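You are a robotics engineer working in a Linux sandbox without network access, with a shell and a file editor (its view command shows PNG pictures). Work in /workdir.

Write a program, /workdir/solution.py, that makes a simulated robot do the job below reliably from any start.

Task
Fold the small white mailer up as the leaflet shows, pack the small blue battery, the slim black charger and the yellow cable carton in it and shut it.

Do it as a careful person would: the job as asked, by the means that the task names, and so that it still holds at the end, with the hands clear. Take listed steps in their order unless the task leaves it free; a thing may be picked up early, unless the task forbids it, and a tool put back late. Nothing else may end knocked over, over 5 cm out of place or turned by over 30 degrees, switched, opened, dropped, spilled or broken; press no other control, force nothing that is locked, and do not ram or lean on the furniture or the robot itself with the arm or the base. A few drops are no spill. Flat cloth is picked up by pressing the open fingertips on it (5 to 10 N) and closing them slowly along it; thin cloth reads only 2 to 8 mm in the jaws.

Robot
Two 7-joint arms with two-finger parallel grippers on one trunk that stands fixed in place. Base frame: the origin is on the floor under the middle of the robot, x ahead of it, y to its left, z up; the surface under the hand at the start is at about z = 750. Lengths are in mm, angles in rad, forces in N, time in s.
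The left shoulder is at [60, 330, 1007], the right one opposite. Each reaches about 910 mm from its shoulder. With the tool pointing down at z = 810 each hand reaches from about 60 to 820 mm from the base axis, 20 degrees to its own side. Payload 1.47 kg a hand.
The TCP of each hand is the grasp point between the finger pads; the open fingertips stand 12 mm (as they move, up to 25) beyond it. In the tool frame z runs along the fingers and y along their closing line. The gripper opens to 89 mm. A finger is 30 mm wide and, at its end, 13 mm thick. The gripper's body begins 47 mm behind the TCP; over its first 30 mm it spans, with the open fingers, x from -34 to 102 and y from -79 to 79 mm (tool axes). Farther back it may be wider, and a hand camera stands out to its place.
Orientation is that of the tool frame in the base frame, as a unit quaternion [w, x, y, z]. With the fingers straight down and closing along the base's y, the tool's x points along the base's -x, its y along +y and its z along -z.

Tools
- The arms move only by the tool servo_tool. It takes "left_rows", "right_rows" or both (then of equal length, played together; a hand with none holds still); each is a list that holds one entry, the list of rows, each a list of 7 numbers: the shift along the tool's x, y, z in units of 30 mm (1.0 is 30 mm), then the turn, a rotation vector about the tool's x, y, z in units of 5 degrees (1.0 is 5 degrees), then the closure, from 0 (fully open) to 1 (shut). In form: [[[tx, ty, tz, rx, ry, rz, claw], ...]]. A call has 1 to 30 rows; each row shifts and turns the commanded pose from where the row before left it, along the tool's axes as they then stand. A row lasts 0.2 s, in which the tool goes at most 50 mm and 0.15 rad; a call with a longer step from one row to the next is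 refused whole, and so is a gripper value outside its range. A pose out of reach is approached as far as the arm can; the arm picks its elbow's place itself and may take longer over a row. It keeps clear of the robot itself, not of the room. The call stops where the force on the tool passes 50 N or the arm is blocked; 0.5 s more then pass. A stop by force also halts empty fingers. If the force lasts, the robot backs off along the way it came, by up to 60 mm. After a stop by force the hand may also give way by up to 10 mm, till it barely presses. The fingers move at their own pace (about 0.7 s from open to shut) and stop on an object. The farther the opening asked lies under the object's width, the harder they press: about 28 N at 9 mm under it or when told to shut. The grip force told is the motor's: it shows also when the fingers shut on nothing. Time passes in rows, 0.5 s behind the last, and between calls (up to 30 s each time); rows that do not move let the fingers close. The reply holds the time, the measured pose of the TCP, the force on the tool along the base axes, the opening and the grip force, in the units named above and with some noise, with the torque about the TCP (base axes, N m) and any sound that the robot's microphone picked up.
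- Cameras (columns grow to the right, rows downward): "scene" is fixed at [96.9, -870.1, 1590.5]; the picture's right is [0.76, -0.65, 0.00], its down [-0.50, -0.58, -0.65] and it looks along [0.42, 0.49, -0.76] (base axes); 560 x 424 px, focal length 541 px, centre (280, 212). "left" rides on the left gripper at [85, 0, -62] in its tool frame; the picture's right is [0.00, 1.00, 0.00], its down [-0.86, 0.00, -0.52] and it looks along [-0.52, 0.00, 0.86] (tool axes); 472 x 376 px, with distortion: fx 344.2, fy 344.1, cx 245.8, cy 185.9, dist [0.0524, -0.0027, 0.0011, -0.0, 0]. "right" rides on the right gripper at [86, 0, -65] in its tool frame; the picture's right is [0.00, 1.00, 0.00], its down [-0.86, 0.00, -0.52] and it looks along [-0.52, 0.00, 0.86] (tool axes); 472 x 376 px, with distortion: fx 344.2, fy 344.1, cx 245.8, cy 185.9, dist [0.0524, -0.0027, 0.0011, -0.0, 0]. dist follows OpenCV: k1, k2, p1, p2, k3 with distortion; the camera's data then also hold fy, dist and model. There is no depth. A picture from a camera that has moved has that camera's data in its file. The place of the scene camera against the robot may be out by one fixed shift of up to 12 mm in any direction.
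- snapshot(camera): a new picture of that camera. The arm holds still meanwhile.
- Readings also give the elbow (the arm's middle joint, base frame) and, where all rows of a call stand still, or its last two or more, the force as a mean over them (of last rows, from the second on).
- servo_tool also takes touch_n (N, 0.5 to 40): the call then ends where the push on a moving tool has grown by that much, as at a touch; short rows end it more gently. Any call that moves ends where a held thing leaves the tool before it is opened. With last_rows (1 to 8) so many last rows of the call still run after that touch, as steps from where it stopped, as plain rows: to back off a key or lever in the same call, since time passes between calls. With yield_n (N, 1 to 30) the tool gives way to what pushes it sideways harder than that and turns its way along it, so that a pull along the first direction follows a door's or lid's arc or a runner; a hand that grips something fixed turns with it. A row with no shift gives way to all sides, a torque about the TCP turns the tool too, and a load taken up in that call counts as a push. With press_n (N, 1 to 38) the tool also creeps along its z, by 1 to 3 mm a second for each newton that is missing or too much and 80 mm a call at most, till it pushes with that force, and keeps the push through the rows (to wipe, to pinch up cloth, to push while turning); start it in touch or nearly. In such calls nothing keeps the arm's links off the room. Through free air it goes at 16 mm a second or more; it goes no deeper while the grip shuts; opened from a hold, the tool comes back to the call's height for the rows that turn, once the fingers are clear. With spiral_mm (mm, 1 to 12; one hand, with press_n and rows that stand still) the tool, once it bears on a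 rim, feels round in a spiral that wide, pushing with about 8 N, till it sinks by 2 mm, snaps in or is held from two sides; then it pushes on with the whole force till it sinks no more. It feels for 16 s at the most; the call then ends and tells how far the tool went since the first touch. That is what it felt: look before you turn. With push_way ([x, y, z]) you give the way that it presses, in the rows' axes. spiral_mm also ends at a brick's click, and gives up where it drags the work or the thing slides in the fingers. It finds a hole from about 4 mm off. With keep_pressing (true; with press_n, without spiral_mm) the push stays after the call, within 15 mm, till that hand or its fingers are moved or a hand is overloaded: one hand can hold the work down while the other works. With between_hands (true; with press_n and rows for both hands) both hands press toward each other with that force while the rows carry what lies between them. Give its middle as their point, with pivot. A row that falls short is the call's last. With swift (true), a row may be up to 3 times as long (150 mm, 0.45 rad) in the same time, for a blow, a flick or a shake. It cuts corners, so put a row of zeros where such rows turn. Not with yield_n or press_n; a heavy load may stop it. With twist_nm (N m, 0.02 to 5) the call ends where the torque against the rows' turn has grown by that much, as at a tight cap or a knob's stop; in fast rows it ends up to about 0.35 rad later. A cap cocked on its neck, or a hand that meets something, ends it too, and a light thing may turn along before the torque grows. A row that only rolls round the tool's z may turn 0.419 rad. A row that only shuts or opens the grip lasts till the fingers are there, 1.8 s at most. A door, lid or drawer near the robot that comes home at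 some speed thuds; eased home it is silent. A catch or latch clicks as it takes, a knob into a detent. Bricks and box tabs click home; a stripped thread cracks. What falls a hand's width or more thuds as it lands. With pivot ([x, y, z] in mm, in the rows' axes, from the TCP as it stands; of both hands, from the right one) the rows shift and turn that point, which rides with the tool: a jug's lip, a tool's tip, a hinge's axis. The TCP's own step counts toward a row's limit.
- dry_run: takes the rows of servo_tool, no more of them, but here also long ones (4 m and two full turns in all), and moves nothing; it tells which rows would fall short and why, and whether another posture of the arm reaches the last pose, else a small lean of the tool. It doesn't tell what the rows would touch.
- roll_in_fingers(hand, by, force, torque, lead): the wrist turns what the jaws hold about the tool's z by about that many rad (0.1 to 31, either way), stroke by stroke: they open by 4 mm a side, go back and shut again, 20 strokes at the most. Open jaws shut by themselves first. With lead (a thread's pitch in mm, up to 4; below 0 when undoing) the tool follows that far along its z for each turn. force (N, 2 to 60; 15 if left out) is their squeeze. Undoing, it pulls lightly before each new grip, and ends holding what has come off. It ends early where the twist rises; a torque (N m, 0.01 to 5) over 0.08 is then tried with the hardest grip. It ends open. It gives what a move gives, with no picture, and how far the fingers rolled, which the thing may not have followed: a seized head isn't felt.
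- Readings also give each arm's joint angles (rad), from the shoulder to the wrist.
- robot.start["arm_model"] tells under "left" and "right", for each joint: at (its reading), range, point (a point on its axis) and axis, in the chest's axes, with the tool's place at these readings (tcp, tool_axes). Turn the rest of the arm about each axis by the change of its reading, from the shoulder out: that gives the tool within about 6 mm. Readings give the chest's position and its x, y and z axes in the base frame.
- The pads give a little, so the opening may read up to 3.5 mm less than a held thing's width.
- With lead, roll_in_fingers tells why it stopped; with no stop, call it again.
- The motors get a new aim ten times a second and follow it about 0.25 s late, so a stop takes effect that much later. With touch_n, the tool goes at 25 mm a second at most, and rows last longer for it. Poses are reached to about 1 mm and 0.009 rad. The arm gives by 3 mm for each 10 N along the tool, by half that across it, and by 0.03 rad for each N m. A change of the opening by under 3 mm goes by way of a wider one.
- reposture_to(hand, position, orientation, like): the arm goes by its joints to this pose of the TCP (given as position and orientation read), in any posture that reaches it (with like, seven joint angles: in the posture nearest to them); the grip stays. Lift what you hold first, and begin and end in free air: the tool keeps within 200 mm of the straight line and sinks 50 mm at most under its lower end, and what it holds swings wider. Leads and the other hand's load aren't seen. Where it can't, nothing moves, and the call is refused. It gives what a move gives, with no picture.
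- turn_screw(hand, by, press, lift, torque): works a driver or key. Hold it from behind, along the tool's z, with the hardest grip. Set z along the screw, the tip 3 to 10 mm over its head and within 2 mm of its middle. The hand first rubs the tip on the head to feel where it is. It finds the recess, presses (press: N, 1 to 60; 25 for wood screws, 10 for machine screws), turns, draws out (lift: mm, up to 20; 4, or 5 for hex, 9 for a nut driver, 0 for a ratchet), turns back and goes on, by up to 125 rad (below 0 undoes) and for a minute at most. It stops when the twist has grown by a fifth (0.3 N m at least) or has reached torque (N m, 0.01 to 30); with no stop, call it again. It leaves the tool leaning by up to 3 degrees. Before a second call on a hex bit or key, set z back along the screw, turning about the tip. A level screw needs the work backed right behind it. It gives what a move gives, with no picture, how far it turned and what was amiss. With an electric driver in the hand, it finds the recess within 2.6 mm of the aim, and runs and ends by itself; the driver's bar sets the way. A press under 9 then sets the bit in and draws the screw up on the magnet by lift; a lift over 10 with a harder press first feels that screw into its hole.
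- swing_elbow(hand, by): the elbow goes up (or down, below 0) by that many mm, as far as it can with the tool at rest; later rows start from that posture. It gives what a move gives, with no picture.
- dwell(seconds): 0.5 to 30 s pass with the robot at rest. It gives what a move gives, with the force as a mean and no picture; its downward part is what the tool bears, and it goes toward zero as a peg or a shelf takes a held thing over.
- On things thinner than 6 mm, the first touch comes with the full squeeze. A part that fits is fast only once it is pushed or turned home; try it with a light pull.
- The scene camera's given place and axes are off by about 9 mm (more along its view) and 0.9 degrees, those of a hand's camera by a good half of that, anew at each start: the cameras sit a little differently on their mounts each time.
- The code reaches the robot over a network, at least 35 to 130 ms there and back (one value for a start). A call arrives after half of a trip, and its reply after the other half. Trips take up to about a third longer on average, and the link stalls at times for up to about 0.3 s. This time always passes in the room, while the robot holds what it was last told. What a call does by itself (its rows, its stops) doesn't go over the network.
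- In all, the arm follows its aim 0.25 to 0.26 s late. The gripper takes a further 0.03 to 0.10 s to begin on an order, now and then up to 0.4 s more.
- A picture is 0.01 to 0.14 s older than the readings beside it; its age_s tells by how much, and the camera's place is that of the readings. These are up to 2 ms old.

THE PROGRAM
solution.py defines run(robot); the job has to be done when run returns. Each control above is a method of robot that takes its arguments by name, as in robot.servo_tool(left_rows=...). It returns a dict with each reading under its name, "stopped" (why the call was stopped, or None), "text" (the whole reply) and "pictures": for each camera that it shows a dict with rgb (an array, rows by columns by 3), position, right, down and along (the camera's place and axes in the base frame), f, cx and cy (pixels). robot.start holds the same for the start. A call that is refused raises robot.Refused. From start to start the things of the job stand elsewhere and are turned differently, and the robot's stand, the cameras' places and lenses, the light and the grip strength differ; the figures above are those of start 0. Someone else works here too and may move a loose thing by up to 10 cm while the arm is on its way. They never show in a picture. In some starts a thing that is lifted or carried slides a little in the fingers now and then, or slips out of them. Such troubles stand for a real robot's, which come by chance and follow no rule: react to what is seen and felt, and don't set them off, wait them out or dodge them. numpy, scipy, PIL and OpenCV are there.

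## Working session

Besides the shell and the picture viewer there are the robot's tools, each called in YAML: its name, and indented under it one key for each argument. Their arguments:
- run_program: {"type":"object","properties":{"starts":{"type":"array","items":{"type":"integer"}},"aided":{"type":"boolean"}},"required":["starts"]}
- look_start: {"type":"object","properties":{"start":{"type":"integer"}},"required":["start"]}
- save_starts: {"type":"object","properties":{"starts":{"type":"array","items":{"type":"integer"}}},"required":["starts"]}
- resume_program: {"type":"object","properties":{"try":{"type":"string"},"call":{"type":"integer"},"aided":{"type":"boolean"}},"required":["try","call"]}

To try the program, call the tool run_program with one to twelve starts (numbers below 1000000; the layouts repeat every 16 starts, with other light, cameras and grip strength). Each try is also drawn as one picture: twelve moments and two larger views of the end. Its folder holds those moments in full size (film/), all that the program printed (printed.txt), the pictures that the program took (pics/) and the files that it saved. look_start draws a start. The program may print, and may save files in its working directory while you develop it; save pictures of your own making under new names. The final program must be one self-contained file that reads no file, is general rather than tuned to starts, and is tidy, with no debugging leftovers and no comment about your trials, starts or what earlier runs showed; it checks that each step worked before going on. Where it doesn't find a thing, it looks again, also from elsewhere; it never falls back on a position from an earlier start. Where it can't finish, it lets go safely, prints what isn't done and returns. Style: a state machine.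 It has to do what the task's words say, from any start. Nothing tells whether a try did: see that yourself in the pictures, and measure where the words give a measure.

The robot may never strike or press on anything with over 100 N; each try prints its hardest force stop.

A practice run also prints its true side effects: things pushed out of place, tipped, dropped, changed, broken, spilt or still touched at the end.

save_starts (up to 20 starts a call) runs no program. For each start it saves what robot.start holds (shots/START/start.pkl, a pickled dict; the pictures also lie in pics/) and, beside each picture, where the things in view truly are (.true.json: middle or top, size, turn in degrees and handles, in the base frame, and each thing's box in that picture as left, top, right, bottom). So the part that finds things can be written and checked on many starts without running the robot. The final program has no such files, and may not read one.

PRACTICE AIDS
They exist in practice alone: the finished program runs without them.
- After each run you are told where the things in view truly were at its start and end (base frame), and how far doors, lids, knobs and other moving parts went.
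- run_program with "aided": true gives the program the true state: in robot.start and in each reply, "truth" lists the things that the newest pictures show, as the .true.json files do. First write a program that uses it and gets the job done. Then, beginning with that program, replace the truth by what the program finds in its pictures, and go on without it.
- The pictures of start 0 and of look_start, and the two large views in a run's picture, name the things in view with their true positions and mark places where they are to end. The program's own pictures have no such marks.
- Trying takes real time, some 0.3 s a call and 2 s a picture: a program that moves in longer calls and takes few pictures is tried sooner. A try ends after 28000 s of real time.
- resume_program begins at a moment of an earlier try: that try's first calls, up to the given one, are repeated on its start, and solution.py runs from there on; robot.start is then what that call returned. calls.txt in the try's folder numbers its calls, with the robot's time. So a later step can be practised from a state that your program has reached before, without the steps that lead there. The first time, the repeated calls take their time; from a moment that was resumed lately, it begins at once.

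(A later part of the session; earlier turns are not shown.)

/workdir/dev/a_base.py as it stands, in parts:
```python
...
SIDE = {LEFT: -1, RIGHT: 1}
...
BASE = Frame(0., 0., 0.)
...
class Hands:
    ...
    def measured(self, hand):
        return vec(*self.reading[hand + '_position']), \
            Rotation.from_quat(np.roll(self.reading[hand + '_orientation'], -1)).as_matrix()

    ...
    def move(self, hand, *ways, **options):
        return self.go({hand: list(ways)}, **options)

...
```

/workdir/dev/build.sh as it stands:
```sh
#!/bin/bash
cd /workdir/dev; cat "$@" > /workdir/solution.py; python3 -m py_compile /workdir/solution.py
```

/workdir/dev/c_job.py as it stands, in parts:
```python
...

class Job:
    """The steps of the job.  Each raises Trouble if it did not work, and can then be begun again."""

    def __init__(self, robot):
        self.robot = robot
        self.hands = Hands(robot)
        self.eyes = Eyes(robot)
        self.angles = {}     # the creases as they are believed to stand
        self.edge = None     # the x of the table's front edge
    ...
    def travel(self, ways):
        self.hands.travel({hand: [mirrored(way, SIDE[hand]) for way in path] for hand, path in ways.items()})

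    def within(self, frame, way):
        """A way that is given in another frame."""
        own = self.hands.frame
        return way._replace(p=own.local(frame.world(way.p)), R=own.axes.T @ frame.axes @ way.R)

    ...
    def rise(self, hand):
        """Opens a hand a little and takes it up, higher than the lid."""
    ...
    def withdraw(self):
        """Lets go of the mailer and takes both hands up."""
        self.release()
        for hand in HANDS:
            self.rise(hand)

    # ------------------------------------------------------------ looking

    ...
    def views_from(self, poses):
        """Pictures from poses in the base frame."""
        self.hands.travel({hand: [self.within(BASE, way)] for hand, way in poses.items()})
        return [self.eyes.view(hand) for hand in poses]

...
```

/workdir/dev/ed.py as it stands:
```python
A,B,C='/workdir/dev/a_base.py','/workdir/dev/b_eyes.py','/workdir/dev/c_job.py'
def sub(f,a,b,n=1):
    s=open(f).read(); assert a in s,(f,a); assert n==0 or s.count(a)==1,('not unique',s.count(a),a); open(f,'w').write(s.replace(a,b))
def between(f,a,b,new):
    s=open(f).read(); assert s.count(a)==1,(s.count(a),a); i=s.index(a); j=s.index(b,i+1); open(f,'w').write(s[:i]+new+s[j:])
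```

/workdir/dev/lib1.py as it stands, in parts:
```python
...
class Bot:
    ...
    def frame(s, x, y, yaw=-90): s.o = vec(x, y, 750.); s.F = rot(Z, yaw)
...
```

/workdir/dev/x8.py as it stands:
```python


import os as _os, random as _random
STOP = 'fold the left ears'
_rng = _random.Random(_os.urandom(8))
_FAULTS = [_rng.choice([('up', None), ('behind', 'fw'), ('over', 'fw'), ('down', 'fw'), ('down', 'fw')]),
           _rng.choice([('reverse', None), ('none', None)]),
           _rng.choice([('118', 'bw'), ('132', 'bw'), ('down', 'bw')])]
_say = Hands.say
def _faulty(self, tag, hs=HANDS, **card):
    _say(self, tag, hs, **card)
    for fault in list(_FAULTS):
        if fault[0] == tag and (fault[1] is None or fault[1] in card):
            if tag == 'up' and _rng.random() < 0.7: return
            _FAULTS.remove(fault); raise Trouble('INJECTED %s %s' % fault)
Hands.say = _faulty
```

```bash
cd /workdir && cp dev/final_v6.py solution.py; for s in 234 231; do echo "-- $s"; grep -n -A14 "INJECTED" runs/102_start$s/log.txt | cut -c1-220 | head -24; tail -22 runs/102_start$s/calls.txt | cut -c1-200; done; grep -h "doubts" runs/102_start*/log.txt | grep "), (" | cut -c1-260
```

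```text
-- 234
21:TROUBLE INJECTED over fw
22-[31] trouble t=61 l(2 17 8)F(-2 7 34) r(50 -33 39)F(1 -3 1) fw=131 M(-5 -3 1) y0 t0
23-== fold the front wall cpu 12
24-   REFUSED
25-   ODD 37 ['left hand out of reach, : row 18 (row 18: the arm would meet the other arm; short by 8.0 mm and 0.122 rad)'] [[-1.0, -0.2, 1.3, 1.6, 0.4, 2.0, 3.0], [0.8, 0.0, 0.3, 1.9, -0.3, 1.2, 1.8]]
26-TROUBLE the arm stopped (out of reach)
27-[37] trouble t=73 l(-18 -53 376)F(0 1 0)w89.2 r(49 -55 222)F(-0 -0 -0) fw=72 M(-4 25 2) y5 t0
28-== fold the front wall cpu 12
29-   REFUSED
30-   ODD 40 ['left hand out of reach, : row 1 (row 1: the arm would meet the other arm; short by 5.0 mm and 0.07 rad)'] [[-1.1, -0.3, 1.3, 1.6, 0.4, 2.0, 3.1], [-0.2, 0.5, 1.7, 1.7, -0.8, 1.7, 2.1]]
31-TROUBLE the arm stopped (out of reach)
32-[40] trouble t=78 l(-18 -55 381)F(-1 1 -1)w89.2 r(50 -76 288)F(1 0 0) fw=72 M(-4 25 2) y5 t0
33-== fold the front wall cpu 12
34-   REFUSED
35-   ODD 41 ['left hand out of reach, : row 1 (row 1: the arm would meet the other arm; short by 8.0 mm and 0.105 rad)'] [[-1.1, -0.3, 1.3, 1.6, 0.4, 2.0, 3.1], [-0.2, 0.5, 1.7, 1.7, -0.8, 1.7, 2.1]]
24 50.0 s servo_tool
25 51.2 s servo_tool
26 52.4 s servo_tool
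27 53.6 s servo_tool
28 54.8 s servo_tool
29 55.8 s servo_tool
30 57.3 s servo_tool
31 60.7 s servo_tool
32 62.1 s servo_tool
33 64.0 s servo_tool
34 65.4 s servo_tool
35 67.0 s servo_tool
36 68.5 s servo_tool
37 73.3 s servo_tool
38 74.7 s servo_tool
39 77.3 s servo_tool
40 78.2 s servo_tool
41 79.2 s servo_tool
42 80.1 s servo_tool
43 81.0 s servo_tool
44 81.9 s servo_tool
45 82.8 s servo_tool
-- 231
15:TROUBLE INJECTED up None
16-[26] trouble t=52 l(5 17 8)F(-1 5 33) r(23 -129 4)F(-1 -14 1) fw=4 M(2 0 1) y-0 t0
17-== fold the front wall cpu 12
18-   ODD 33 ['right hand out of reach, : row 1 (row 1: the arm would meet the other arm; short by 14.0 mm and 0.017 rad)'] [[0.5, -0.1, -0.0, 1.5, 0.2, 2.0, -2.6], [1.1, 0.1, 0.1, 1.8, 0.0, 1.3, -1.5]]
19-TROUBLE the arm stopped (out of reach)
20-[33] trouble t=66 l(-8 15 400)F(-1 -0 -0)w88.9 r(39 -97 247)F(-0 -0 -0)w88.9  M(2 13 2) y-0 t0
21-== fold the front wall cpu 12
22-   ODD 35 ['right hand out of reach, : row 1 (row 1: the arm would meet the other arm; short by 48.0 mm and 0.087 rad)'] [[0.5, -0.1, -0.0, 1.5, 0.2, 2.0, -2.6], [1.1, 0.1, 0.1, 1.8, 0.0, 1.3, -1.5]]
23-TROUBLE the arm stopped (out of reach)
24-[35] trouble t=68 l(-8 15 400)F(-1 -0 -0)w88.9 r(39 -97 247)F(0 -1 -0)w88.9  M(2 13 2) y-0 t0
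25-== fold the front wall cpu 12
26-   ODD 37 ['right hand out of reach, : row 1 (row 1: the arm would meet the other arm; short by 47.0 mm and 0.07 rad)'] [[0.5, -0.1, -0.1, 1.5, 0.2, 2.0, -2.6], [1.1, 0.1, 0.1, 1.8, 0.0, 1.3, -1.5]]
27-TROUBLE the arm stopped (out of reach)
28-[37] trouble t=69 l(-9 15 401)F(0 0 1)w88.9 r(41 -96 248)F(-1 -1 -0)w88.9  M(2 13 2) y-0 t0
29-== fold the front wall cpu 12
24 50.3 s servo_tool
25 51.3 s servo_tool
26 52.4 s servo_tool
27 53.8 s servo_tool
28 55.7 s servo_tool
29 57.1 s servo_tool
30 59.0 s servo_tool
31 60.4 s servo_tool
32 65.0 s reposture_to
33 66.3 s servo_tool
34 67.1 s servo_tool
35 67.9 s servo_tool
36 68.6 s servo_tool
37 69.4 s servo_tool
38 70.2 s servo_tool
39 71.0 s servo_tool
40 71.8 s servo_tool
41 72.5 s servo_tool
42 73.3 s servo_tool
43 74.1 s servo_tool
44 74.8 s servo_tool
45 75.6 s servo_tool
   doubts [({'front': 69}, 0.98), ({'front': -18}, 0.76), ({'front': 69}, 0.98), ({'front': 69}, 0.98)]
   doubts [({'front': 72, 'back': 12, 'tipped': 0, 'lid': 8}, 0.16), ({'front': 92, 'back': 23, 'tipped': -3, 'lid': -34}, 0.18), ({'front': 72, 'back': 42, 'tipped': 0, 'lid': 0}, 0.23), ({'front': 69, 'back': 72, 'tipped': 0, 'lid': 2}, 0.98), ({'front': 69,
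   doubts [({'front': 24}, 0.99), ({'front': 24}, 0.99), ({'front': 25}, 0.99), ({'front': 81}, 0.94)]
   doubts [({'front': 81, 'back': 71, 'tipped': 0, 'lid': -88}, 0.64), ({'front': 108, 'back': -21, 'tipped': 0, 'lid': 4}, 0.6), ({'front': 83, 'back': 40, 'tipped': 0, 'lid': -15}, 0.17), ({'front': 80, 'back': 71, 'tipped': 0, 'lid': 1}, 0.92), ({'front': 8
   doubts [({'front': 69}, 0.99), ({'front': 68}, 0.85), ({'front': 69}, 0.99), ({'front': 70}, 0.99)]
   doubts [({'front': 87}, 0.3), ({'front': 87, 'back': 0, 'tipped': 0}, 0.3), ({'front': 66, 'back': 20, 'tipped': 20, 'lid': 0}, 0.96)]
   doubts [({'front': 71, 'back': 55, 'tipped': 0, 'lid': -42}, 0.77), ({'front': 71, 'back': 55, 'tipped': 0, 'lid': -50}, 0.77), ({'front': 71, 'back': 53, 'tipped': 0, 'lid': 0}, 0.99), ({'front': 71, 'back': 53, 'tipped': 0, 'lid': 0}, 0.99), ({'front': 71
   doubts [({'front': -20}, 0.77), ({'front': -20}, 0.77), ({'front': 74}, 0.97), ({'front': 75}, 0.97)]
   doubts [({'front': 85}, 0.38), ({'front': 85, 'back': 0, 'tipped': 0}, 0.38), ({'front': 69, 'back': 21, 'tipped': 21, 'lid': 0}, 0.97)]
   doubts [({'front': 74, 'back': 68, 'tipped': 0, 'lid': -86}, 0.71), ({'front': 92, 'back': -31, 'tipped': 1, 'lid': 17}, 0.51), ({'front': 74, 'back': 66, 'tipped': 0, 'lid': 0}, 0.93), ({'front': 74, 'back': 66, 'tipped': 0, 'lid': 0}, 0.93), ({'front': 74
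```

```bash
cd /workdir && grep -n "class Arm" dev/a_base.py; awk '/^class Arm/,/def say/' dev/a_base.py | grep -v "#D$"; awk '/def cheat/,0' dev/a_base.py | grep -v "#D$"
```

```text
179:class Arm:
class Arm:
    """Foresees an arm's joint angles: it follows the tool with the least joint motion."""

    def __init__(self, model, chest):
        self.model = {key: np.array(value, float) for key, value in model.items()}
        self.chest = vec(*chest)
        self.shoulder = self.chest + self.model['point'][0]

    def forward(self, q):
        """The tool's position and axes, the joints' points, and the Jacobian."""
        model, R, shift, axes, points = self.model, np.eye(3), self.chest, [], []
        for axis, point, turn in zip(model['axis'], model['point'], q - model['at']):
            axes.append(R @ axis)
            points.append(R @ point + shift)
            step = expm(axis * turn)
            shift, R = shift + R @ (point - step @ point), R @ step
        p, axes, points = R @ model['tcp'] + shift, np.array(axes), np.array(points)
        return p, R @ model['tool_axes'].T, points, np.r_[np.cross(axes, p - points).T / 300, axes.T]

    def follow(self, q, p, R, joints=np.ones(7)):
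        """The joint angles for a pose near by, if only some joints may move."""
        for _ in range(2):
            at, axes, _, J = self.forward(q)
            J = J * joints
            step = J.T @ np.linalg.solve(J @ J.T + 1e-4 * np.eye(6), np.r_[(p - at) / 300, logm(R @ axes.T)])
            q = q + step / max(1., abs(step).max() / 0.5)
        return q

    def posture(self, p, R):
        """The joint angles that suit a pose: the elbow up, and turned inwards where it would stand out."""
        q, level = vec(self.model['at'][0], 0, 0, 1.9, 0, 1.2, 0), vec(1, 1, 0, 1, 1, 1, 1)
        q[0] += math.radians(wrap(heading(p - self.shoulder) - heading(self.forward(q)[0] - self.shoulder))) \
            * self.model['axis'][0, 2]
        at, axes = self.forward(q)[:2]
        (lean, camera), goal_lean = lean_and_camera(axes), lean_and_camera(R)[0]
        for t in (0.25, 0.5, 0.75, 1.):
            q = self.follow(q, at + t * (p - at), expm(lean + t * (goal_lean - lean)) @ grip(camera), level)
        q[6] += logm(self.forward(q)[1].T @ R)[2] * np.sign(self.model['axis'][6] @ self.model['tool_axes'][2])
        q = self.follow(q, p, R, level)
        q[6] = (q[6] + 3.25) % math.tau - 3.25
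        while q[1] < 0 and q[2] < 0.7 and q[6] > -2.9 and abs(self.elbow(q)[1]) > ELBOW_OUT - 35:
            q = self.follow(q + vec(-0.15, 0, 0.15, 0, 0, 0, 0), p, R, level)
        return q

    def ease(self, p, R):
        """How far, roughly in mm, a pose keeps from the arm's limits; and the arm's elbow, wrist and tool there."""
        q = self.posture(p, R)
        at, _, points, _ = self.forward(q)
        wrist = p - WRIST * R[:, 2]
        return min(640 - norm(points[5] - points[0]) - 5 * norm(at - p),
                   300 * (2.93 - q[3]), 200 * (q[5] - 0.15), 150 * (2.95 - abs(q[6])),
                   *(norm((wrist - shoulder)[:2]) - 190 for shoulder in SHOULDER.values())), \
            np.array([points[3], points[5], wrist, p])

    def elbow(self, q):
        return self.forward(q)[2][3]

    def stations(self, start, goal, tolerance):
        """Postures up to `goal`, so close together that the tool keeps to its straight line between them."""
        (p0, R0), (p1, R1) = self.forward(start)[:2], self.forward(goal)[:2]
        middle = (start + goal) / 2
        p, R = self.forward(middle)[:2]
        along = R0[:, 2] + R1[:, 2]
        tilt, off = np.cross(R[:, 2], along / norm(along)), (p0 + p1) / 2 - p
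        if norm(off) + 100 * norm(tilt) < tolerance or abs(goal - start).max() < 0.4:
            return [goal]
        middle = self.follow(middle, p + off, expm(tilt) @ R, vec(1, 1, 0, 1, 1, 1, 1))
        return self.stations(start, middle, tolerance * 1.1) + self.stations(middle, goal, tolerance * 1.1)


class Hands:
    """Moves both hands through poses given in `frame`, and tells their readings in it."""

    def __init__(self, robot):
        self.robot = robot
        self.reading = robot.start
        self.frame = BASE
        self.heard = ''
        self.arm = {h: Arm(robot.start['arm_model'][h], robot.start['chest position']) for h in HANDS}
        self.claw = {h: float(np.clip(claw_for(self.width(h)), 0, 1)) for h in HANDS}
        self.command = {h: self.measured(h) for h in HANDS}

    def measured(self, hand):
        return vec(*self.reading[hand + '_position']), \
            Rotation.from_quat(np.roll(self.reading[hand + '_orientation'], -1)).as_matrix()

    def joints(self, hand):
        return vec(*self.reading[hand + '_joint angles'])

    def width(self, hand):
        return self.reading[hand + '_width']

    def tip(self, hand):
        p, R = self.measured(hand)
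        return self.frame.local(p + R[:, 2] * tip_length(claw_for(self.width(hand))))

    def force(self, hand):
        return vec(*self.reading.get(hand + '_mean force', self.reading[hand + '_ft_force'])) @ self.frame.axes

    def give(self, hand):
        """The arm's compliance in mm/N, which depends on how far it reaches out."""
        out = (self.command[hand][0] - SHOULDER[hand])[:2]
        k = 450 / norm(out)
        stiffness = [[1.72, 0, -0.95 * k ** 0.6], [0, 1.17 * k ** 0.9, 0], [-0.95 * k ** 0.6, 0, 2.11 * k]]
        axes = rot(Z, heading(out) - self.frame.yaw)
        return axes @ np.linalg.inv(stiffness) @ axes.T

    def aim(self, hand, shift=(0, 0, 0), rows=1):
        """The pose that the hand was last told, shifted."""
        p, R = self.command[hand]
        return Way(self.frame.local(p) + vec(*shift), self.frame.axes.T @ R, self.claw[hand], rows)

    def risen(self, hand, height):
        return self.aim(hand, max(0., height - self.tip(hand)[2]) * Z)

    def unloaded(self, hand, shift=(0, 0, 0), rows=1):
        """The pose in which the hand stands where it does, but bears no load."""
        return self.aim(hand, self.give(hand) @ self.force(hand) + vec(*shift), rows)

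    def bearing(self, hand, force):
        """The pose in which the hand would bear `force`."""
        shift = 0.9 * self.give(hand) @ (self.force(hand) - force)
        return self.aim(hand, shift, max(2, math.ceil(norm(shift) / 3.5)))

    def interpolate(self, start, ways, step, turn):
        """One pose a row, in the base frame."""
        p, (lean, camera), poses = start[0], lean_and_camera(start[1]), []
        for way in ways:
            goal = self.frame.world(way.p)
            goal_lean, goal_camera = lean_and_camera(self.frame.axes @ way.R)

            def between(t):
                return expm(lean + t * (goal_lean - lean)) @ grip(camera + t * wrap(goal_camera - camera))
            angle = 8 * max(norm(logm(between(t).T @ between(t + 1 / 8))) for t in (0, 3 / 8, 7 / 8))
            rows = max(way.rows, math.ceil(norm(goal - p) / step - 1e-6), math.ceil(angle / turn))
            poses += [(p + t * (goal - p), between(t), way.claw) for t in np.arange(1, rows + 1) / rows]
            p, lean, camera = goal, goal_lean, goal_camera
        return poses

    def play(self, poses, **options):
        """One call of the servo."""
        rows = {}
        for hand, path in poses.items():
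            (p, R), steps = self.command[hand], []
            for next_p, next_R, claw in path:
                step = (*(next_p - p) @ R / 30, *np.degrees(logm(R.T @ next_R)) / 5, claw)
                steps.append([round(float(value), 5) for value in step])
                p, R = next_p, next_R
            rows[hand + '_rows'] = [steps]
        self.reading = self.robot.servo_tool(**rows, **options)
        self.heard += ' '.join(re.findall(r'heard:.*', self.reading['text']))
        stopped = self.reading['stopped'] or ('out of reach' in self.reading['text'] and 'out of reach')
        for hand in HANDS if stopped else poses:
            p, R = self.measured(hand)
            if hand in poses:
                aim, turn, self.claw[hand] = poses[hand][-1]
            if stopped:
                self.command[hand] = p, R
                continue
            if norm(self.reading[hand + '_ft_force']) < 2.5:   # in free air the reading shows how the aim has drifted
                aim = aim + min(0.7, 0.1 + norm(aim - self.command[hand][0]) / 150) * (p - aim)
                turn = expm(0.5 * logm(R @ turn.T)) @ turn
            self.command[hand] = aim, turn
        return stopped

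    def go(self, ways, step=40., turn=0.13, **options):
        """Plays the hands' ways together.  Returns whether a touch that was asked for ended them."""
        todo = {hand: self.interpolate(self.command[hand], path, step, turn) for hand, path in ways.items() if path}
        remaining = max(map(len, todo.values()), default=0)
        todo = {hand: poses + poses[-1:] * (remaining - len(poses)) for hand, poses in todo.items()}
        while remaining:
            count, before = min(remaining, 30), {hand: (*self.command[hand], self.claw[hand]) for hand in HANDS}
            stopped = self.play({hand: poses[:count] for hand, poses in todo.items()}, **options)
            if stopped and 'held thing' in stopped:
                # Card that glides along a finger is reported as lost; the steps' own checks tell a real loss.
                row = re.search(r'row (\d+)', self.reading['text'])
                count = min(count, max(1, int(row.group(1)) - 1)) if row else count
                self.take_up({hand: todo[hand][count - 1] if hand in todo else before[hand] for hand in HANDS})
                self.heard += ' lost'
            elif stopped:
                if 'touch_n' in options and 'reach' not in stopped:
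                    return True
                raise Trouble(f'the arm stopped ({stopped})')
            todo = {hand: poses[count:] for hand, poses in todo.items()}
            remaining -= count
        return False

    def take_up(self, poses):
        """A stop relaxes both hands; this brings them back to their aims."""
        for _ in range(3):
            stopped = self.play({
                hand: self.interpolate(self.command[hand], [Way(self.frame.local(p), self.frame.axes.T @ R, claw, 4)],
                                       math.inf, math.inf)
                for hand, (p, R, claw) in poses.items()})
            if not stopped:
                return
            if 'held thing' not in stopped:
                break
        raise Trouble(f'the arm stopped ({stopped})')

    def move(self, hand, *ways, **options):
        return self.go({hand: list(ways)}, **options)

    def in_reach(self, hand, way):
        """The way, shifted level until the wrist is neither too far from its shoulder nor too near either."""
        for name, shoulder in SHOULDER.items():
            x, y, z = self.frame.world(way.p - WRIST * way.R[:, 2]) - shoulder
            distance = math.hypot(x, y)
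            allowed = np.clip(distance, 205, math.sqrt(REACH ** 2 - z ** 2) if name == hand else math.inf)
            way = way._replace(p=way.p + (allowed / distance - 1) * vec(x, y, 0) @ self.frame.axes)
        return way

    def wanders(self, hand, ways):
        """Whether the servo would leave the arm in an awkward posture, or swing its elbow out on the way."""
        arm, q = self.arm[hand], self.joints(hand)
        limit = max(ELBOW_OUT, abs(arm.elbow(q)[1]) + 1)
        for p, R, _ in self.interpolate(self.command[hand], ways, *BRISK.values()):
            q = arm.follow(q, p, R)
            if abs(arm.elbow(q)[1]) > limit:
                return True
        return abs(q - arm.posture(p, R)).max() > 0.5

    def by_joints(self, hand, way):
        """Goes to a pose and into the posture that suits it."""
        arm, goal = self.arm[hand], (self.frame.world(way.p), self.frame.axes @ way.R)
        if abs(way.claw - self.claw[hand]) > 0.01:
            self.move(hand, self.aim(hand)._replace(claw=way.claw))
        height = max(0., min(self.tip(hand)[2], way.p[2]))
        stations = arm.stations(self.joints(hand), arm.posture(*goal), 8 + height / 6)
        for q in stations:
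            p, R = goal if q is stations[-1] else arm.forward(q)[:2]
            self.reading = self.robot.reposture_to(
                hand=hand, position=p.tolist(), orientation=np.roll(Rotation.from_matrix(R).as_quat(), 1).tolist(),
                like=np.clip(q, *arm.model['range'].T).tolist())
            self.command[hand] = self.measured(hand)
            if self.reading['stopped']:
                raise Trouble(f"the arm stopped ({self.reading['stopped']})")

    def travel(self, ways):
        """Brisk moves through free air, one hand after the other."""
        for hand, path in ways.items():
            plain = []
            for way in (self.in_reach(hand, way) for way in path):
                if not self.wanders(hand, plain + [way]):
                    plain.append(way)
                    continue
                self.move(hand, *plain, **BRISK)
                plain = []
                try:
                    self.by_joints(hand, way)
                except self.robot.Refused:
                    plain = [way]
            self.move(hand, *plain, **BRISK)

    def press(self, hand, force):
        """Builds up a downward push in two steps."""
        for share in (0.75, 1.):
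            self.move(hand, self.bearing(hand, share * force * Z))
```

```bash
cd /workdir && grep -n "views_from\|withdraw()" dev/c_job.py | cut -c1-150; PYTHONPATH=dev python3 - <<'E'
from ed import *
sub(C,"""        \"\"\"Pictures from poses in the base frame.\"\"\"
        self.hands.travel({hand: [self.within(BASE, way)] for hand, way in poses.items()})
""","""        \"\"\"Pictures from poses in the base frame.  The hand that is further over on the other's side goes first.\"\"\"
        order = sorted(poses, key=lambda hand: -SIDE[hand] * self.hands.measured(hand)[0][1])
        try:
            self.hands.travel({hand: [self.within(BASE, poses[hand])] for hand in order})
        except Trouble:
            self.hands.travel({hand: [self.within(BASE, poses[hand])] for hand in reversed(order)})
""")
E
grep -n "^SIDE\|^HANDS" dev/a_base.py; sed -n '/def over_blank/,/def approach_blank/p' dev/c_job.py | grep -v "#D$"
```

```text
225:    def views_from(self, poses):
236:            views += self.views_from({
790:            views = self.views_from({
1138:                job.withdraw()
23:SIDE = {LEFT: -1, RIGHT: 1}
    def over_blank(self, plan, spot, target, camera):
        """Takes one hand over the spot that it is to hold, and the other to where it sees the target best."""
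        hands, holder, frame = self.hands, OTHER[plan.worker], self.hands.frame
        hold = mirrored(holding(spot, plan.azimuth, 25), plan.side)
        above = hands.in_reach(holder, drawn_back(hold, 110))
        arms = [self.ease(holder, frame, way)[1] for way in (hold, above)]

        def cost(way):
            ease, arm = self.ease(plan.worker, frame, way)
            return tightness(ease, *(gap(arm, other) - 20 for other in arms)) + 5000 * (1 + (way.R @ GAZE)[2])

        views = [hands.in_reach(plan.worker, mirrored(viewing(target, grip(camera, *lean), 300), plan.side))
                 for lean in [(0, 0)] + [(azimuth, 20) for azimuth in range(camera + 90, camera + 271, 45)]]
        hands.travel({holder: [above], plan.worker: [min(views, key=cost)]})

    def approach_blank(self, plan, spot, target):
```

```bash
cd /workdir && PYTHONPATH=dev python3 - <<'E'
from ed import *
sub(C,"""        \"\"\"Pictures from poses in the base frame.  The hand that is further over on the other's side goes first.\"\"\"
        order = sorted(poses, key=lambda hand: -SIDE[hand] * self.hands.measured(hand)[0][1])
        try:
            self.hands.travel({hand: [self.within(BASE, poses[hand])] for hand in order})
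        except Trouble:
            self.hands.travel({hand: [self.within(BASE, poses[hand])] for hand in reversed(order)})
""","""        \"\"\"Pictures from poses in the base frame.  The hand that is further over on the other's side goes first.\"\"\"
        in_turn(sorted(poses, key=lambda hand: -SIDE[hand] * self.hands.measured(hand)[0][1]),
                lambda hand: self.hands.travel({hand: [self.within(BASE, poses[hand])]}))
""")
sub(C,"""        for hand in HANDS:
            self.rise(hand)

    # ------------------------------------------------------------ looking""","""        in_turn(HANDS, self.rise)

    # ------------------------------------------------------------ looking""")
sub(C,"""class Job:""","""def in_turn(hands, move):
    \"\"\"Moves one hand after the other, and in the reverse order if one is in the other's way.\"\"\"
    try:
        for hand in hands:
            move(hand)
    except Trouble:
        for hand in reversed(hands):
            move(hand)


class Job:""")
E
grep -n "^HANDS\|HANDS =" dev/a_base.py; sed -n '/def in_turn/,+14p' dev/c_job.py | tail -6; dev/build.sh a_base.py b_eyes.py c_job.py x8.py
```

```text
22:LEFT, RIGHT = HANDS = ('left', 'right')

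class Job:
    """The steps of the job.  Each raises Trouble if it did not work, and can then be begun again."""

    def __init__(self, robot):
        self.robot = robot
```

run_program:
  starts: [234,231,240,235,250,247]
  aided: true

```text
start 234: the program ran to its end; ended at 315 s after 142 calls; force stops 0; side effects: spares mailer front is still touched; picture: runs/103_start234/film.png
truly, at the start (base frame, mm): small white mailer middle [409.0, 86.0, 751.0], turned -121.0 degrees; small blue battery middle [665.0, 170.0, 759.0], turned -147.0 degrees; small white mailer inside top [412.0, 84.0, 753.0], turned -121.0 degrees; slim black charger middle [704.0, -88.0, 758.0], turned -147.0 degrees; yellow cable carton middle [539.0, -253.0, 758.0], turned 126.0 degrees; small white mailer left wall top middle [489.0, 218.0, 751.0], turned to -0.0 degrees (shut 90.0, open 0.0); small white mailer left inner wall middle [507.0, 247.0, 751.0], turned to -0.0 degrees (shut 90.0, open 0.0); small white mailer left front ear middle [395.0, 220.0, 751.0], turned to -0.0 degrees (shut 90.0, open 0.0); small white mailer left outer wall middle [471.0, 189.0, 751.0], turned to -0.0 degrees (shut 90.0, open 0.0); small white mailer left back ear middle [534.0, 136.0, 751.0], turned to 0.0 degrees (shut 90.0, open 0.0); red switch of the socket block middle [430.0, 455.0, 778.0], turned to -12.0 degrees (shut -12.0, open 12.0); small white mailer right lid wing middle [498.0, -85.0, 751.0], turned to 0.0 degrees (shut 90.0, open 0.0); small white mailer front wall middle [338.0, 129.0, 751.0], turned to 0.0 degrees (shut 90.0, open 0.0); small white mailer right back ear middle [423.0, -48.0, 751.0], turned to 0.0 degrees (shut 90.0, open 0.0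); small white mailer right inner wall middle [311.0, -76.0, 751.0], turned to -0.0 degrees (shut 90.0, open 0.0); small white mailer right wall top middle [329.0, -47.0, 751.0], turned to -0.0 degrees (shut 90.0, open 0.0)
truly, at the end (base frame, mm): small white mailer middle [381.0, 63.0, 751.0], turned -90.0 degrees; small blue battery middle [665.0, 170.0, 759.0], turned -147.0 degrees; small white mailer inside top [385.0, 63.0, 753.0], turned -90.0 degrees; slim black charger middle [713.0, -91.0, 758.0], turned -150.0 degrees; yellow cable carton middle [539.0, -253.0, 758.0], turned 126.0 degrees; small white mailer right wall top middle [380.0, -92.0, 752.0], turned to 1.2 degrees (shut 90.0, open 0.0); small white mailer right inner wall middle [380.0, -126.0, 753.0], turned to 0.7 degrees (shut 90.0, open 0.0); small white mailer front wall middle [326.0, 63.0, 783.0], turned to 84.6 degrees (shut 90.0, open 0.0); small white mailer right outer wall middle [380.0, -57.0, 752.0], turned to 0.0 degrees (shut 90.0, open 0.0); small white mailer left front ear middle [327.0, 170.0, 781.0], turned to -0.4 degrees (shut 90.0, open 0.0); small white mailer right front ear middle [348.0, -20.0, 784.0], turned to 96.0 degrees (shut 90.0, open 0.0); small white mailer right back ear middle [417.0, -22.0, 786.0], turned to 90.8 degrees (shut 90.0, open 0.0); small white mailer left outer wall middle [382.0, 183.0, 752.0], turned to 0.8 degrees (shut 90.0, open 0.0); small white mailer back wall middle [440.0, 62.0, 782.0], turned to 76.1 degrees (shut 90.0, open 0.0); small white mailer left wall top middle [382.0, 217.0, 752.0], turned to 0.0 degrees (shut 90.0, open 0.0); small white mailer right lid wing middle [458.0, -38.0, 861.0], turned to 0.0 degrees (shut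 90.0, open 0.0)
truly, parts that move: small white mailer left wall top turns from 90 (shut) to 0 (open) degrees: -0 at the start, -0 to 0.1 on the way, 0 at the end; small white mailer left inner wall turns from 90 (shut) to 0 (open) degrees: -0 at the start, -0 to -0 on the way, 0 at the end; small white mailer left front ear turns from 90 (shut) to 0 (open) degrees: -0 at the start, -0.5 to -0 on the way, -0.4 at the end; small white mailer left outer wall turns from 90 (shut) to 0 (open) degrees: -0 at the start, -0 to 2.5 on the way, 0.8 at the end; small white mailer left back ear turns from 90 (shut) to 0 (open) degrees: 0 at the start, -59.1 to 0.3 on the way, -26.3 at the end; red switch of the socket block turns from -12 (shut) to 12 (open) degrees: -12 at the start, -12 to -12 on the way, -12 at the end; small white mailer right lid wing turns from 90 (shut) to 0 (open) degrees: 0 at the start, 0 to 0.1 on the way, 0 at the end; small white mailer front wall turns from 90 (shut) to 0 (open) degrees: 0 at the start, 0 to 131.1 on the way, 84.6 at the end
Trouble in "fold the front wall": INJECTED over fw
Trouble in "fold the back wall": INJECTED 118 bw

start 231: the program ran to its end; ended at 63 s after 33 calls; force stops 1, the hardest at 50 N; side effects: spares mailer is still touched; picture: runs/103_start231/film.png
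truly, at the start (base frame, mm): small white mailer middle [342.0, 128.0, 751.0], turned -119.0 degrees; small blue battery middle [525.0, 342.0, 759.0], turned 60.0 degrees; small white mailer inside top [346.0, 126.0, 753.0], turned -119.0 degrees; slim black charger middle [621.0, -92.0, 758.0], turned 51.0 degrees; yellow cable carton middle [520.0, -169.0, 758.0], turned -167.0 degrees; small white mailer left inner wall middle [434.0, 294.0, 751.0], turned to -0.0 degrees (shut 90.0, open 0.0); small white mailer left wall top middle [417.0, 264.0, 751.0], turned to -0.0 degrees (shut 90.0, open 0.0); small white mailer left outer wall middle [400.0, 233.0, 751.0], turned to -0.0 degrees (shut 90.0, open 0.0); small white mailer left back ear middle [466.0, 183.0, 751.0], turned to 0.0 degrees (shut 90.0, open 0.0); small white mailer left front ear middle [323.0, 262.0, 751.0], turned to -0.0 degrees (shut 90.0, open 0.0); small white mailer left lid wing middle [534.0, 136.0, 751.0], turned to 0.0 degrees (shut 90.0, open 0.0); small white mailer back wall middle [415.0, 88.0, 751.0], turned to -0.0 degrees (shut 90.0, open 0.0); small white mailer right lid wing middle [437.0, -39.0, 751.0], turned to 0.0 degrees (shut 90.0, open 0.0); small white mailer front wall middle [270.0, 169.0, 751.0], turned to 0.0 degrees (shut 90.0, open 0.0); small white mailer lid middle [486.0, 49.0, 751.0], turned to -0.0 degrees (shut 90.0, open 0.0); small white mailer right back ear middle [361.0, -5.0, 751.0], turned to 0.0 degrees (shut 90.0, open 0.0)
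truly, at the end (base frame, mm): small white mailer middle [344.0, 128.0, 751.0], turned -119.0 degrees; small blue battery middle [525.0, 342.0, 759.0], turned 60.0 degrees; small white mailer inside top [348.0, 126.0, 753.0], turned -119.0 degrees; slim black charger middle [621.0, -92.0, 758.0], turned 51.0 degrees; yellow cable carton middle [520.0, -169.0, 758.0], turned -167.0 degrees; small white mailer back wall middle [417.0, 88.0, 752.0], turned to 0.0 degrees (shut 90.0, open 0.0); small white mailer front wall middle [273.0, 167.0, 760.0], turned to 16.8 degrees (shut 90.0, open 0.0); small white mailer left outer wall middle [402.0, 233.0, 752.0], turned to 0.0 degrees (shut 90.0, open 0.0); small white mailer left back ear middle [467.0, 183.0, 752.0], turned to 0.1 degrees (shut 90.0, open 0.0); small white mailer right outer wall middle [286.0, 22.0, 752.0], turned to 0.5 degrees (shut 90.0, open 0.0); small white mailer right back ear middle [364.0, -6.0, 752.0], turned to 0.0 degrees (shut 90.0, open 0.0); small white mailer left front ear middle [325.0, 260.0, 760.0], turned to 0.0 degrees (shut 90.0, open 0.0); small white mailer lid middle [488.0, 48.0, 752.0], turned to -0.0 degrees (shut 90.0, open 0.0); small white mailer right front ear middle [222.0, 72.0, 760.0], turned to 0.0 degrees (shut 90.0, open 0.0); small white mailer left wall top middle [419.0, 263.0, 752.0], turned to -0.0 degrees (shut 90.0, open 0.0); small white mailer right wall top middle [270.0, -8.0, 752.0], turned to -0.0 degrees (shut 90.0, open 0.0)
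truly, parts that move: small white mailer left inner wall turns from 90 (shut) to 0 (open) degrees: -0 at the start, -0 to -0 on the way, -0 at the end; small white mailer left wall top turns from 90 (shut) to 0 (open) degrees: -0 at the start, -0 to -0 on the way, -0 at the end; small white mailer left outer wall turns from 90 (shut) to 0 (open) degrees: -0 at the start, -0 to -0 on the way, 0 at the end; small white mailer left back ear turns from 90 (shut) to 0 (open) degrees: 0 at the start, 0 to 0.1 on the way, 0.1 at the end; small white mailer left front ear turns from 90 (shut) to 0 (open) degrees: -0 at the start, -0 to -0 on the way, 0 at the end; small white mailer left lid wing turns from 90 (shut) to 0 (open) degrees: 0 at the start, 0 to 0 on the way, 0 at the end; small white mailer back wall turns from 90 (shut) to 0 (open) degrees: -0 at the start, -0 to -0 on the way, 0 at the end; small white mailer right lid wing turns from 90 (shut) to 0 (open) degrees: 0 at the start, 0 to 0 on the way, 0 at the end
Trouble in "fold the front wall": INJECTED up None
Not done: fold the front wall, break the back crease, carry the blank, fold the back wall, fold the right ears, fold the left ears, fold the left side, fold the right side, pack the charger, pack the cable carton, pack the battery, fold the left wing, fold the right wing, fold the flap, shut the lid

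start 240: the program ran to its end; ended at 398 s after 175 calls; force stops 0; side effects: spares mailer front is still touched; picture: runs/103_start240/film.png
truly, at the start (base frame, mm): small white mailer middle [433.0, -14.0, 751.0], turned -122.0 degrees; small blue battery middle [664.0, 162.0, 759.0], turned 31.0 degrees; small white mailer inside top [436.0, -17.0, 753.0], turned -122.0 degrees; slim black charger middle [604.0, -228.0, 758.0], turned -109.0 degrees; yellow cable carton middle [686.0, -320.0, 758.0], turned 59.0 degrees; small white mailer left front ear middle [420.0, 120.0, 751.0], turned to -0.0 degrees (shut 90.0, open 0.0); small white mailer left outer wall middle [496.0, 87.0, 751.0], turned to -0.0 degrees (shut 90.0, open 0.0); small white mailer left wall top middle [515.0, 117.0, 751.0], turned to -0.0 degrees (shut 90.0, open 0.0); small white mailer left inner wall middle [532.0, 146.0, 751.0], turned to -0.0 degrees (shut 90.0, open 0.0); small white mailer right lid wing middle [519.0, -186.0, 751.0], turned to 0.0 degrees (shut 90.0, open 0.0); small white mailer front wall middle [362.0, 29.0, 751.0], turned to 0.0 degrees (shut 90.0, open 0.0); small white mailer left back ear middle [559.0, 34.0, 751.0], turned to 0.0 degrees (shut 90.0, open 0.0); red switch of the socket block middle [430.0, 355.0, 778.0], turned to -12.0 degrees (shut -12.0, open 12.0); small white mailer tuck flap middle [638.0, -143.0, 751.0], turned to -0.0 degrees (shut 90.0, open 0.0); small white mailer right back ear middle [445.0, -149.0, 751.0], turned to 0.0 degrees (shut 90.0, open 0.0); small white mailer back wall middle [503.0, -59.0, 751.0], turned to -0.0 degrees (shut 90.0, open 0.0)
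truly, at the end (base frame, mm): small white mailer middle [380.0, -32.0, 751.0], turned -90.0 degrees; small blue battery middle [664.0, 162.0, 759.0], turned 31.0 degrees; small white mailer inside top [383.0, -32.0, 753.0], turned -90.0 degrees; slim black charger middle [606.0, -230.0, 758.0], turned -110.0 degrees; yellow cable carton middle [686.0, -320.0, 758.0], turned 59.0 degrees; small white mailer right wall top middle [379.0, -187.0, 752.0], turned to 1.2 degrees (shut 90.0, open 0.0); small white mailer right inner wall middle [379.0, -221.0, 753.0], turned to 0.5 degrees (shut 90.0, open 0.0); small white mailer front wall middle [325.0, -32.0, 783.0], turned to 84.7 degrees (shut 90.0, open 0.0); small white mailer right outer wall middle [379.0, -152.0, 752.0], turned to 0.0 degrees (shut 90.0, open 0.0); small white mailer left front ear middle [325.0, 76.0, 781.0], turned to -0.6 degrees (shut 90.0, open 0.0); small white mailer right front ear middle [347.0, -114.0, 784.0], turned to 97.4 degrees (shut 90.0, open 0.0); small white mailer right back ear middle [417.0, -117.0, 787.0], turned to 91.7 degrees (shut 90.0, open 0.0); small white mailer left outer wall middle [380.0, 88.0, 752.0], turned to 0.7 degrees (shut 90.0, open 0.0); small white mailer back wall middle [440.0, -32.0, 782.0], turned to 74.0 degrees (shut 90.0, open 0.0); small white mailer left wall top middle [380.0, 123.0, 752.0], turned to 0.0 degrees (shut 90.0, open 0.0); small white mailer right lid wing middle [461.0, -133.0, 860.0], turned to 0.6 degrees (shut 90.0, open 0.0)
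truly, parts that move: small white mailer left front ear turns from 90 (shut) to 0 (open) degrees: -0 at the start, -1.5 to -0 on the way, -0.6 at the end; small white mailer left outer wall turns from 90 (shut) to 0 (open) degrees: -0 at the start, -0 to 2.7 on the way, 0.7 at the end; small white mailer left wall top turns from 90 (shut) to 0 (open) degrees: -0 at the start, -0 to -0 on the way, 0 at the end; small white mailer left inner wall turns from 90 (shut) to 0 (open) degrees: -0 at the start, -0 to -0 on the way, 0 at the end; small white mailer right lid wing turns from 90 (shut) to 0 (open) degrees: 0 at the start, 0 to 1.2 on the way, 0.6 at the end; small white mailer front wall turns from 90 (shut) to 0 (open) degrees: 0 at the start, 0 to 135.3 on the way, 84.7 at the end; small white mailer left back ear turns from 90 (shut) to 0 (open) degrees: 0 at the start, -51 to 0.3 on the way, -22.1 at the end; red switch of the socket block turns from -12 (shut) to 12 (open) degrees: -12 at the start, -12 to -12 on the way, -12 at the end
Trouble in "fold the front wall": INJECTED down fw
Trouble in "break the back crease": INJECTED reverse None
Trouble in "fold the back wall": INJECTED 118 bw

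start 235: the program ran to its end; ended at 412 s after 182 calls; force stops 0; side effects: spares mailer front is still touched; picture: runs/103_start235/film.png
truly, at the start (base frame, mm): small white mailer middle [580.0, -80.0, 751.0], turned -83.0 degrees; small blue battery middle [708.0, 208.0, 759.0], turned 17.0 degrees; small white mailer inside top [584.0, -79.0, 753.0], turned -83.0 degrees; slim black charger middle [728.0, -272.0, 758.0], turned -133.0 degrees; yellow cable carton middle [795.0, -387.0, 758.0], turned -79.0 degrees; small white mailer right front ear middle [512.0, -197.0, 751.0], turned to -0.0 degrees (shut 90.0, open 0.0); small white mailer right inner wall middle [604.0, -267.0, 751.0], turned to -0.0 degrees (shut 90.0, open 0.0); small white mailer left front ear middle [485.0, 17.0, 751.0], turned to -0.0 degrees (shut 90.0, open 0.0); small white mailer right wall top middle [599.0, -233.0, 751.0], turned to -0.0 degrees (shut 90.0, open 0.0); small white mailer left inner wall middle [555.0, 108.0, 751.0], turned to -0.0 degrees (shut 90.0, open 0.0); small white mailer left wall top middle [560.0, 74.0, 751.0], turned to -0.0 degrees (shut 90.0, open 0.0); small white mailer right outer wall middle [595.0, -199.0, 751.0], turned to -0.0 degrees (shut 90.0, open 0.0); small white mailer left outer wall middle [564.0, 39.0, 751.0], turned to -0.0 degrees (shut 90.0, open 0.0); small white mailer front wall middle [498.0, -90.0, 751.0], turned to 0.0 degrees (shut 90.0, open 0.0); small white mailer right back ear middle [674.0, -176.0, 751.0], turned to 0.0 degrees (shut 90.0, open 0.0); small white mailer left back ear middle [647.0, 37.0, 751.0], turned to 0.0 degrees (shut 90.0, open 0.0)
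truly, at the end (base frame, mm): small white mailer middle [450.0, 18.0, 751.0], turned -89.0 degrees; small white mailer inside top [454.0, 18.0, 753.0], turned -89.0 degrees; slim black charger middle [728.0, -272.0, 758.0], turned -133.0 degrees; small white mailer right wall top middle [453.0, -137.0, 752.0], turned to 1.2 degrees (shut 90.0, open 0.0); small white mailer right inner wall middle [453.0, -171.0, 753.0], turned to 0.5 degrees (shut 90.0, open 0.0); small white mailer front wall middle [396.0, 17.0, 783.0], turned to 84.4 degrees (shut 90.0, open 0.0); small white mailer right outer wall middle [452.0, -102.0, 752.0], turned to 0.0 degrees (shut 90.0, open 0.0); small white mailer left front ear middle [394.0, 124.0, 781.0], turned to 0.0 degrees (shut 90.0, open 0.0); small white mailer right front ear middle [420.0, -65.0, 784.0], turned to 96.1 degrees (shut 90.0, open 0.0); small white mailer right back ear middle [494.0, -66.0, 788.0], turned to 91.4 degrees (shut 90.0, open 0.0); small white mailer left outer wall middle [448.0, 138.0, 752.0], turned to 0.8 degrees (shut 90.0, open 0.0); small white mailer back wall middle [514.0, 19.0, 781.0], turned to 67.0 degrees (shut 90.0, open 0.0); small white mailer left wall top middle [447.0, 173.0, 752.0], turned to 0.0 degrees (shut 90.0, open 0.0); small white mailer right lid wing middle [547.0, -81.0, 856.0], turned to 0.3 degrees (shut 90.0, open 0.0); small white mailer left back ear middle [517.0, 126.0, 777.0], turned to -14.1 degrees (shut 90.0, open 0.0); small white mailer lid middle [545.0, 20.0, 856.0], turned to 0.8 degrees (shut 90.0, open 0.0)
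truly, parts that move: small white mailer right front ear turns from 90 (shut) to 0 (open) degrees: -0 at the start, -1 to 172 on the way, 96.1 at the end; small white mailer right inner wall turns from 90 (shut) to 0 (open) degrees: -0 at the start, -0.2 to 1.1 on the way, 0.5 at the end; small white mailer left front ear turns from 90 (shut) to 0 (open) degrees: -0 at the start, -0 to -0 on the way, 0 at the end; small white mailer right wall top turns from 90 (shut) to 0 (open) degrees: -0 at the start, -1 to 1.3 on the way, 1.2 at the end; small white mailer left inner wall turns from 90 (shut) to 0 (open) degrees: -0 at the start, -0 to -0 on the way, 0 at the end; small white mailer left wall top turns from 90 (shut) to 0 (open) degrees: -0 at the start, -0 to -0 on the way, 0 at the end; small white mailer right outer wall turns from 90 (shut) to 0 (open) degrees: -0 at the start, -0 to 2.9 on the way, 0 at the end; small white mailer left outer wall turns from 90 (shut) to 0 (open) degrees: -0 at the start, -0 to 2.1 on the way, 0.8 at the end
Trouble in "fold the front wall": INJECTED up None
Trouble in "break the back crease": INJECTED reverse None
Trouble in "fold the back wall": INJECTED 118 bw

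start 250: the program ran to its end; ended at 313 s after 144 calls; force stops 0; side effects: spares mailer front is still touched; picture: runs/103_start250/film.png
truly, at the start (base frame, mm): small white mailer middle [409.0, 86.0, 751.0], turned -121.0 degrees; small blue battery middle [665.0, 170.0, 759.0], turned -147.0 degrees; small white mailer inside top [412.0, 84.0, 753.0], turned -121.0 degrees; slim black charger middle [704.0, -88.0, 758.0], turned -147.0 degrees; yellow cable carton middle [539.0, -253.0, 758.0], turned 126.0 degrees; small white mailer right lid wing middle [498.0, -85.0, 751.0], turned to 0.0 degrees (shut 90.0, open 0.0); small white mailer right back ear middle [423.0, -48.0, 751.0], turned to 0.0 degrees (shut 90.0, open 0.0); small white mailer left front ear middle [395.0, 220.0, 751.0], turned to -0.0 degrees (shut 90.0, open 0.0); small white mailer left outer wall middle [471.0, 189.0, 751.0], turned to -0.0 degrees (shut 90.0, open 0.0); small white mailer left wall top middle [489.0, 218.0, 751.0], turned to -0.0 degrees (shut 90.0, open 0.0); small white mailer left inner wall middle [507.0, 247.0, 751.0], turned to -0.0 degrees (shut 90.0, open 0.0); small white mailer front wall middle [338.0, 129.0, 751.0], turned to 0.0 degrees (shut 90.0, open 0.0); small white mailer lid middle [549.0, 1.0, 751.0], turned to -0.0 degrees (shut 90.0, open 0.0); small white mailer tuck flap middle [616.0, -39.0, 751.0], turned to -0.0 degrees (shut 90.0, open 0.0); small white mailer right inner wall middle [311.0, -76.0, 751.0], turned to -0.0 degrees (shut 90.0, open 0.0); small white mailer right wall top middle [329.0, -47.0, 751.0], turned to -0.0 degrees (shut 90.0, open 0.0)
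truly, at the end (base frame, mm): small white mailer middle [377.0, 70.0, 751.0], turned -90.0 degrees; small blue battery middle [665.0, 170.0, 759.0], turned -147.0 degrees; small white mailer inside top [381.0, 70.0, 753.0], turned -90.0 degrees; slim black charger middle [722.0, -95.0, 758.0], turned -154.0 degrees; yellow cable carton middle [539.0, -253.0, 758.0], turned 126.0 degrees; small white mailer right wall top middle [376.0, -85.0, 752.0], turned to 1.0 degrees (shut 90.0, open 0.0); small white mailer front wall middle [322.0, 71.0, 783.0], turned to 84.8 degrees (shut 90.0, open 0.0); small white mailer right inner wall middle [376.0, -118.0, 753.0], turned to 0.6 degrees (shut 90.0, open 0.0); small white mailer right outer wall middle [376.0, -50.0, 752.0], turned to 0.1 degrees (shut 90.0, open 0.0); small white mailer left front ear middle [322.0, 178.0, 781.0], turned to -0.9 degrees (shut 90.0, open 0.0); small white mailer right front ear middle [344.0, -12.0, 783.0], turned to 95.4 degrees (shut 90.0, open 0.0); small white mailer right back ear middle [416.0, -14.0, 787.0], turned to 90.9 degrees (shut 90.0, open 0.0); small white mailer left outer wall middle [377.0, 190.0, 752.0], turned to 0.7 degrees (shut 90.0, open 0.0); small white mailer back wall middle [438.0, 70.0, 782.0], turned to 71.4 degrees (shut 90.0, open 0.0); small white mailer right lid wing middle [463.0, -30.0, 859.0], turned to 0.0 degrees (shut 90.0, open 0.0); small white mailer left wall top middle [377.0, 225.0, 752.0], turned to 0.0 degrees (shut 90.0, open 0.0)
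truly, parts that move: small white mailer right lid wing turns from 90 (shut) to 0 (open) degrees: 0 at the start, 0 to 0 on the way, 0 at the end; small white mailer right back ear turns from 90 (shut) to 0 (open) degrees: 0 at the start, -49 to 172 on the way, 90.9 at the end; small white mailer left front ear turns from 90 (shut) to 0 (open) degrees: -0 at the start, -1 to 1.3 on the way, -0.9 at the end; small white mailer left outer wall turns from 90 (shut) to 0 (open) degrees: -0 at the start, -0 to 3 on the way, 0.7 at the end; small white mailer left wall top turns from 90 (shut) to 0 (open) degrees: -0 at the start, -0 to -0 on the way, 0 at the end; small white mailer left inner wall turns from 90 (shut) to 0 (open) degrees: -0 at the start, -0 to -0 on the way, 0 at the end; small white mailer front wall turns from 90 (shut) to 0 (open) degrees: 0 at the start, 0 to 128.3 on the way, 84.8 at the end; small white mailer lid turns from 90 (shut) to 0 (open) degrees: -0 at the start, -0 to 9.1 on the way, 0.8 at the end
Trouble in "fold the front wall": INJECTED over fw
Trouble in "fold the back wall": INJECTED 118 bw

start 247: the program ran to its end; ended at 394 s after 181 calls; force stops 0; side effects: spares mailer front is still touched; picture: runs/103_start247/film.png
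truly, at the start (base frame, mm): small white mailer middle [342.0, 128.0, 751.0], turned -119.0 degrees; small blue battery middle [525.0, 342.0, 759.0], turned 60.0 degrees; small white mailer inside top [346.0, 126.0, 753.0], turned -119.0 degrees; slim black charger middle [621.0, -92.0, 758.0], turned 51.0 degrees; yellow cable carton middle [520.0, -169.0, 758.0], turned -167.0 degrees; small white mailer right lid wing middle [437.0, -39.0, 751.0], turned to 0.0 degrees (shut 90.0, open 0.0); small white mailer left inner wall middle [434.0, 294.0, 751.0], turned to -0.0 degrees (shut 90.0, open 0.0); small white mailer left wall top middle [417.0, 264.0, 751.0], turned to -0.0 degrees (shut 90.0, open 0.0); small white mailer left outer wall middle [400.0, 233.0, 751.0], turned to -0.0 degrees (shut 90.0, open 0.0); small white mailer right back ear middle [361.0, -5.0, 751.0], turned to 0.0 degrees (shut 90.0, open 0.0); small white mailer left front ear middle [323.0, 262.0, 751.0], turned to -0.0 degrees (shut 90.0, open 0.0); small white mailer tuck flap middle [554.0, 11.0, 751.0], turned to -0.0 degrees (shut 90.0, open 0.0); small white mailer lid middle [486.0, 49.0, 751.0], turned to -0.0 degrees (shut 90.0, open 0.0); small white mailer left back ear middle [466.0, 183.0, 751.0], turned to 0.0 degrees (shut 90.0, open 0.0); small white mailer back wall middle [415.0, 88.0, 751.0], turned to -0.0 degrees (shut 90.0, open 0.0); small white mailer right outer wall middle [284.0, 23.0, 751.0], turned to -0.0 degrees (shut 90.0, open 0.0)
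truly, at the end (base frame, mm): small white mailer middle [379.0, 134.0, 752.0], turned -91.0 degrees; small blue battery middle [525.0, 342.0, 759.0], turned 60.0 degrees; small white mailer inside top [383.0, 134.0, 753.0], turned -91.0 degrees; slim black charger middle [621.0, -92.0, 758.0], turned 51.0 degrees; yellow cable carton middle [520.0, -169.0, 758.0], turned -167.0 degrees; small white mailer right wall top middle [377.0, -21.0, 752.0], turned to 1.3 degrees (shut 90.0, open 0.0); small white mailer right inner wall middle [377.0, -55.0, 753.0], turned to 0.4 degrees (shut 90.0, open 0.0); small white mailer front wall middle [324.0, 134.0, 783.0], turned to 84.4 degrees (shut 90.0, open 0.0); small white mailer right outer wall middle [378.0, 14.0, 752.0], turned to 0.0 degrees (shut 90.0, open 0.0); small white mailer left front ear middle [325.0, 242.0, 781.0], turned to -1.2 degrees (shut 90.0, open 0.0); small white mailer right front ear middle [346.0, 52.0, 784.0], turned to 96.5 degrees (shut 90.0, open 0.0); small white mailer right back ear middle [416.0, 49.0, 787.0], turned to 91.8 degrees (shut 90.0, open 0.0); small white mailer left outer wall middle [380.0, 254.0, 752.0], turned to 0.6 degrees (shut 90.0, open 0.0); small white mailer back wall middle [439.0, 133.0, 782.0], turned to 73.8 degrees (shut 90.0, open 0.0); small white mailer right lid wing middle [460.0, 33.0, 860.0], turned to 0.0 degrees (shut 90.0, open 0.0); small white mailer left wall top middle [380.0, 288.0, 752.0], turned to 0.0 degrees (shut 90.0, open 0.0)
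truly, parts that move: small white mailer right lid wing turns from 90 (shut) to 0 (open) degrees: 0 at the start, 0 to 0.1 on the way, 0 at the end; small white mailer left inner wall turns from 90 (shut) to 0 (open) degrees: -0 at the start, -0 to -0 on the way, 0 at the end; small white mailer left wall top turns from 90 (shut) to 0 (open) degrees: -0 at the start, -0 to -0 on the way, 0 at the end; small white mailer left outer wall turns from 90 (shut) to 0 (open) degrees: -0 at the start, -0 to 2.9 on the way, 0.6 at the end; small white mailer right back ear turns from 90 (shut) to 0 (open) degrees: 0 at the start, -50.6 to 172 on the way, 91.8 at the end; small white mailer left front ear turns from 90 (shut) to 0 (open) degrees: -0 at the start, -1.4 to -0 on the way, -1.2 at the end; small white mailer tuck flap turns from 90 (shut) to 0 (open) degrees: -0 at the start, -0 to 3 on the way, 1 at the end; small white mailer lid turns from 90 (shut) to 0 (open) degrees: -0 at the start, -0.9 to 9.2 on the way, 0.8 at the end
Trouble in "fold the front wall": INJECTED behind fw
Trouble in "fold the back wall": INJECTED down bw
Trouble in "fold the back wall": the blank is not at the work place
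```

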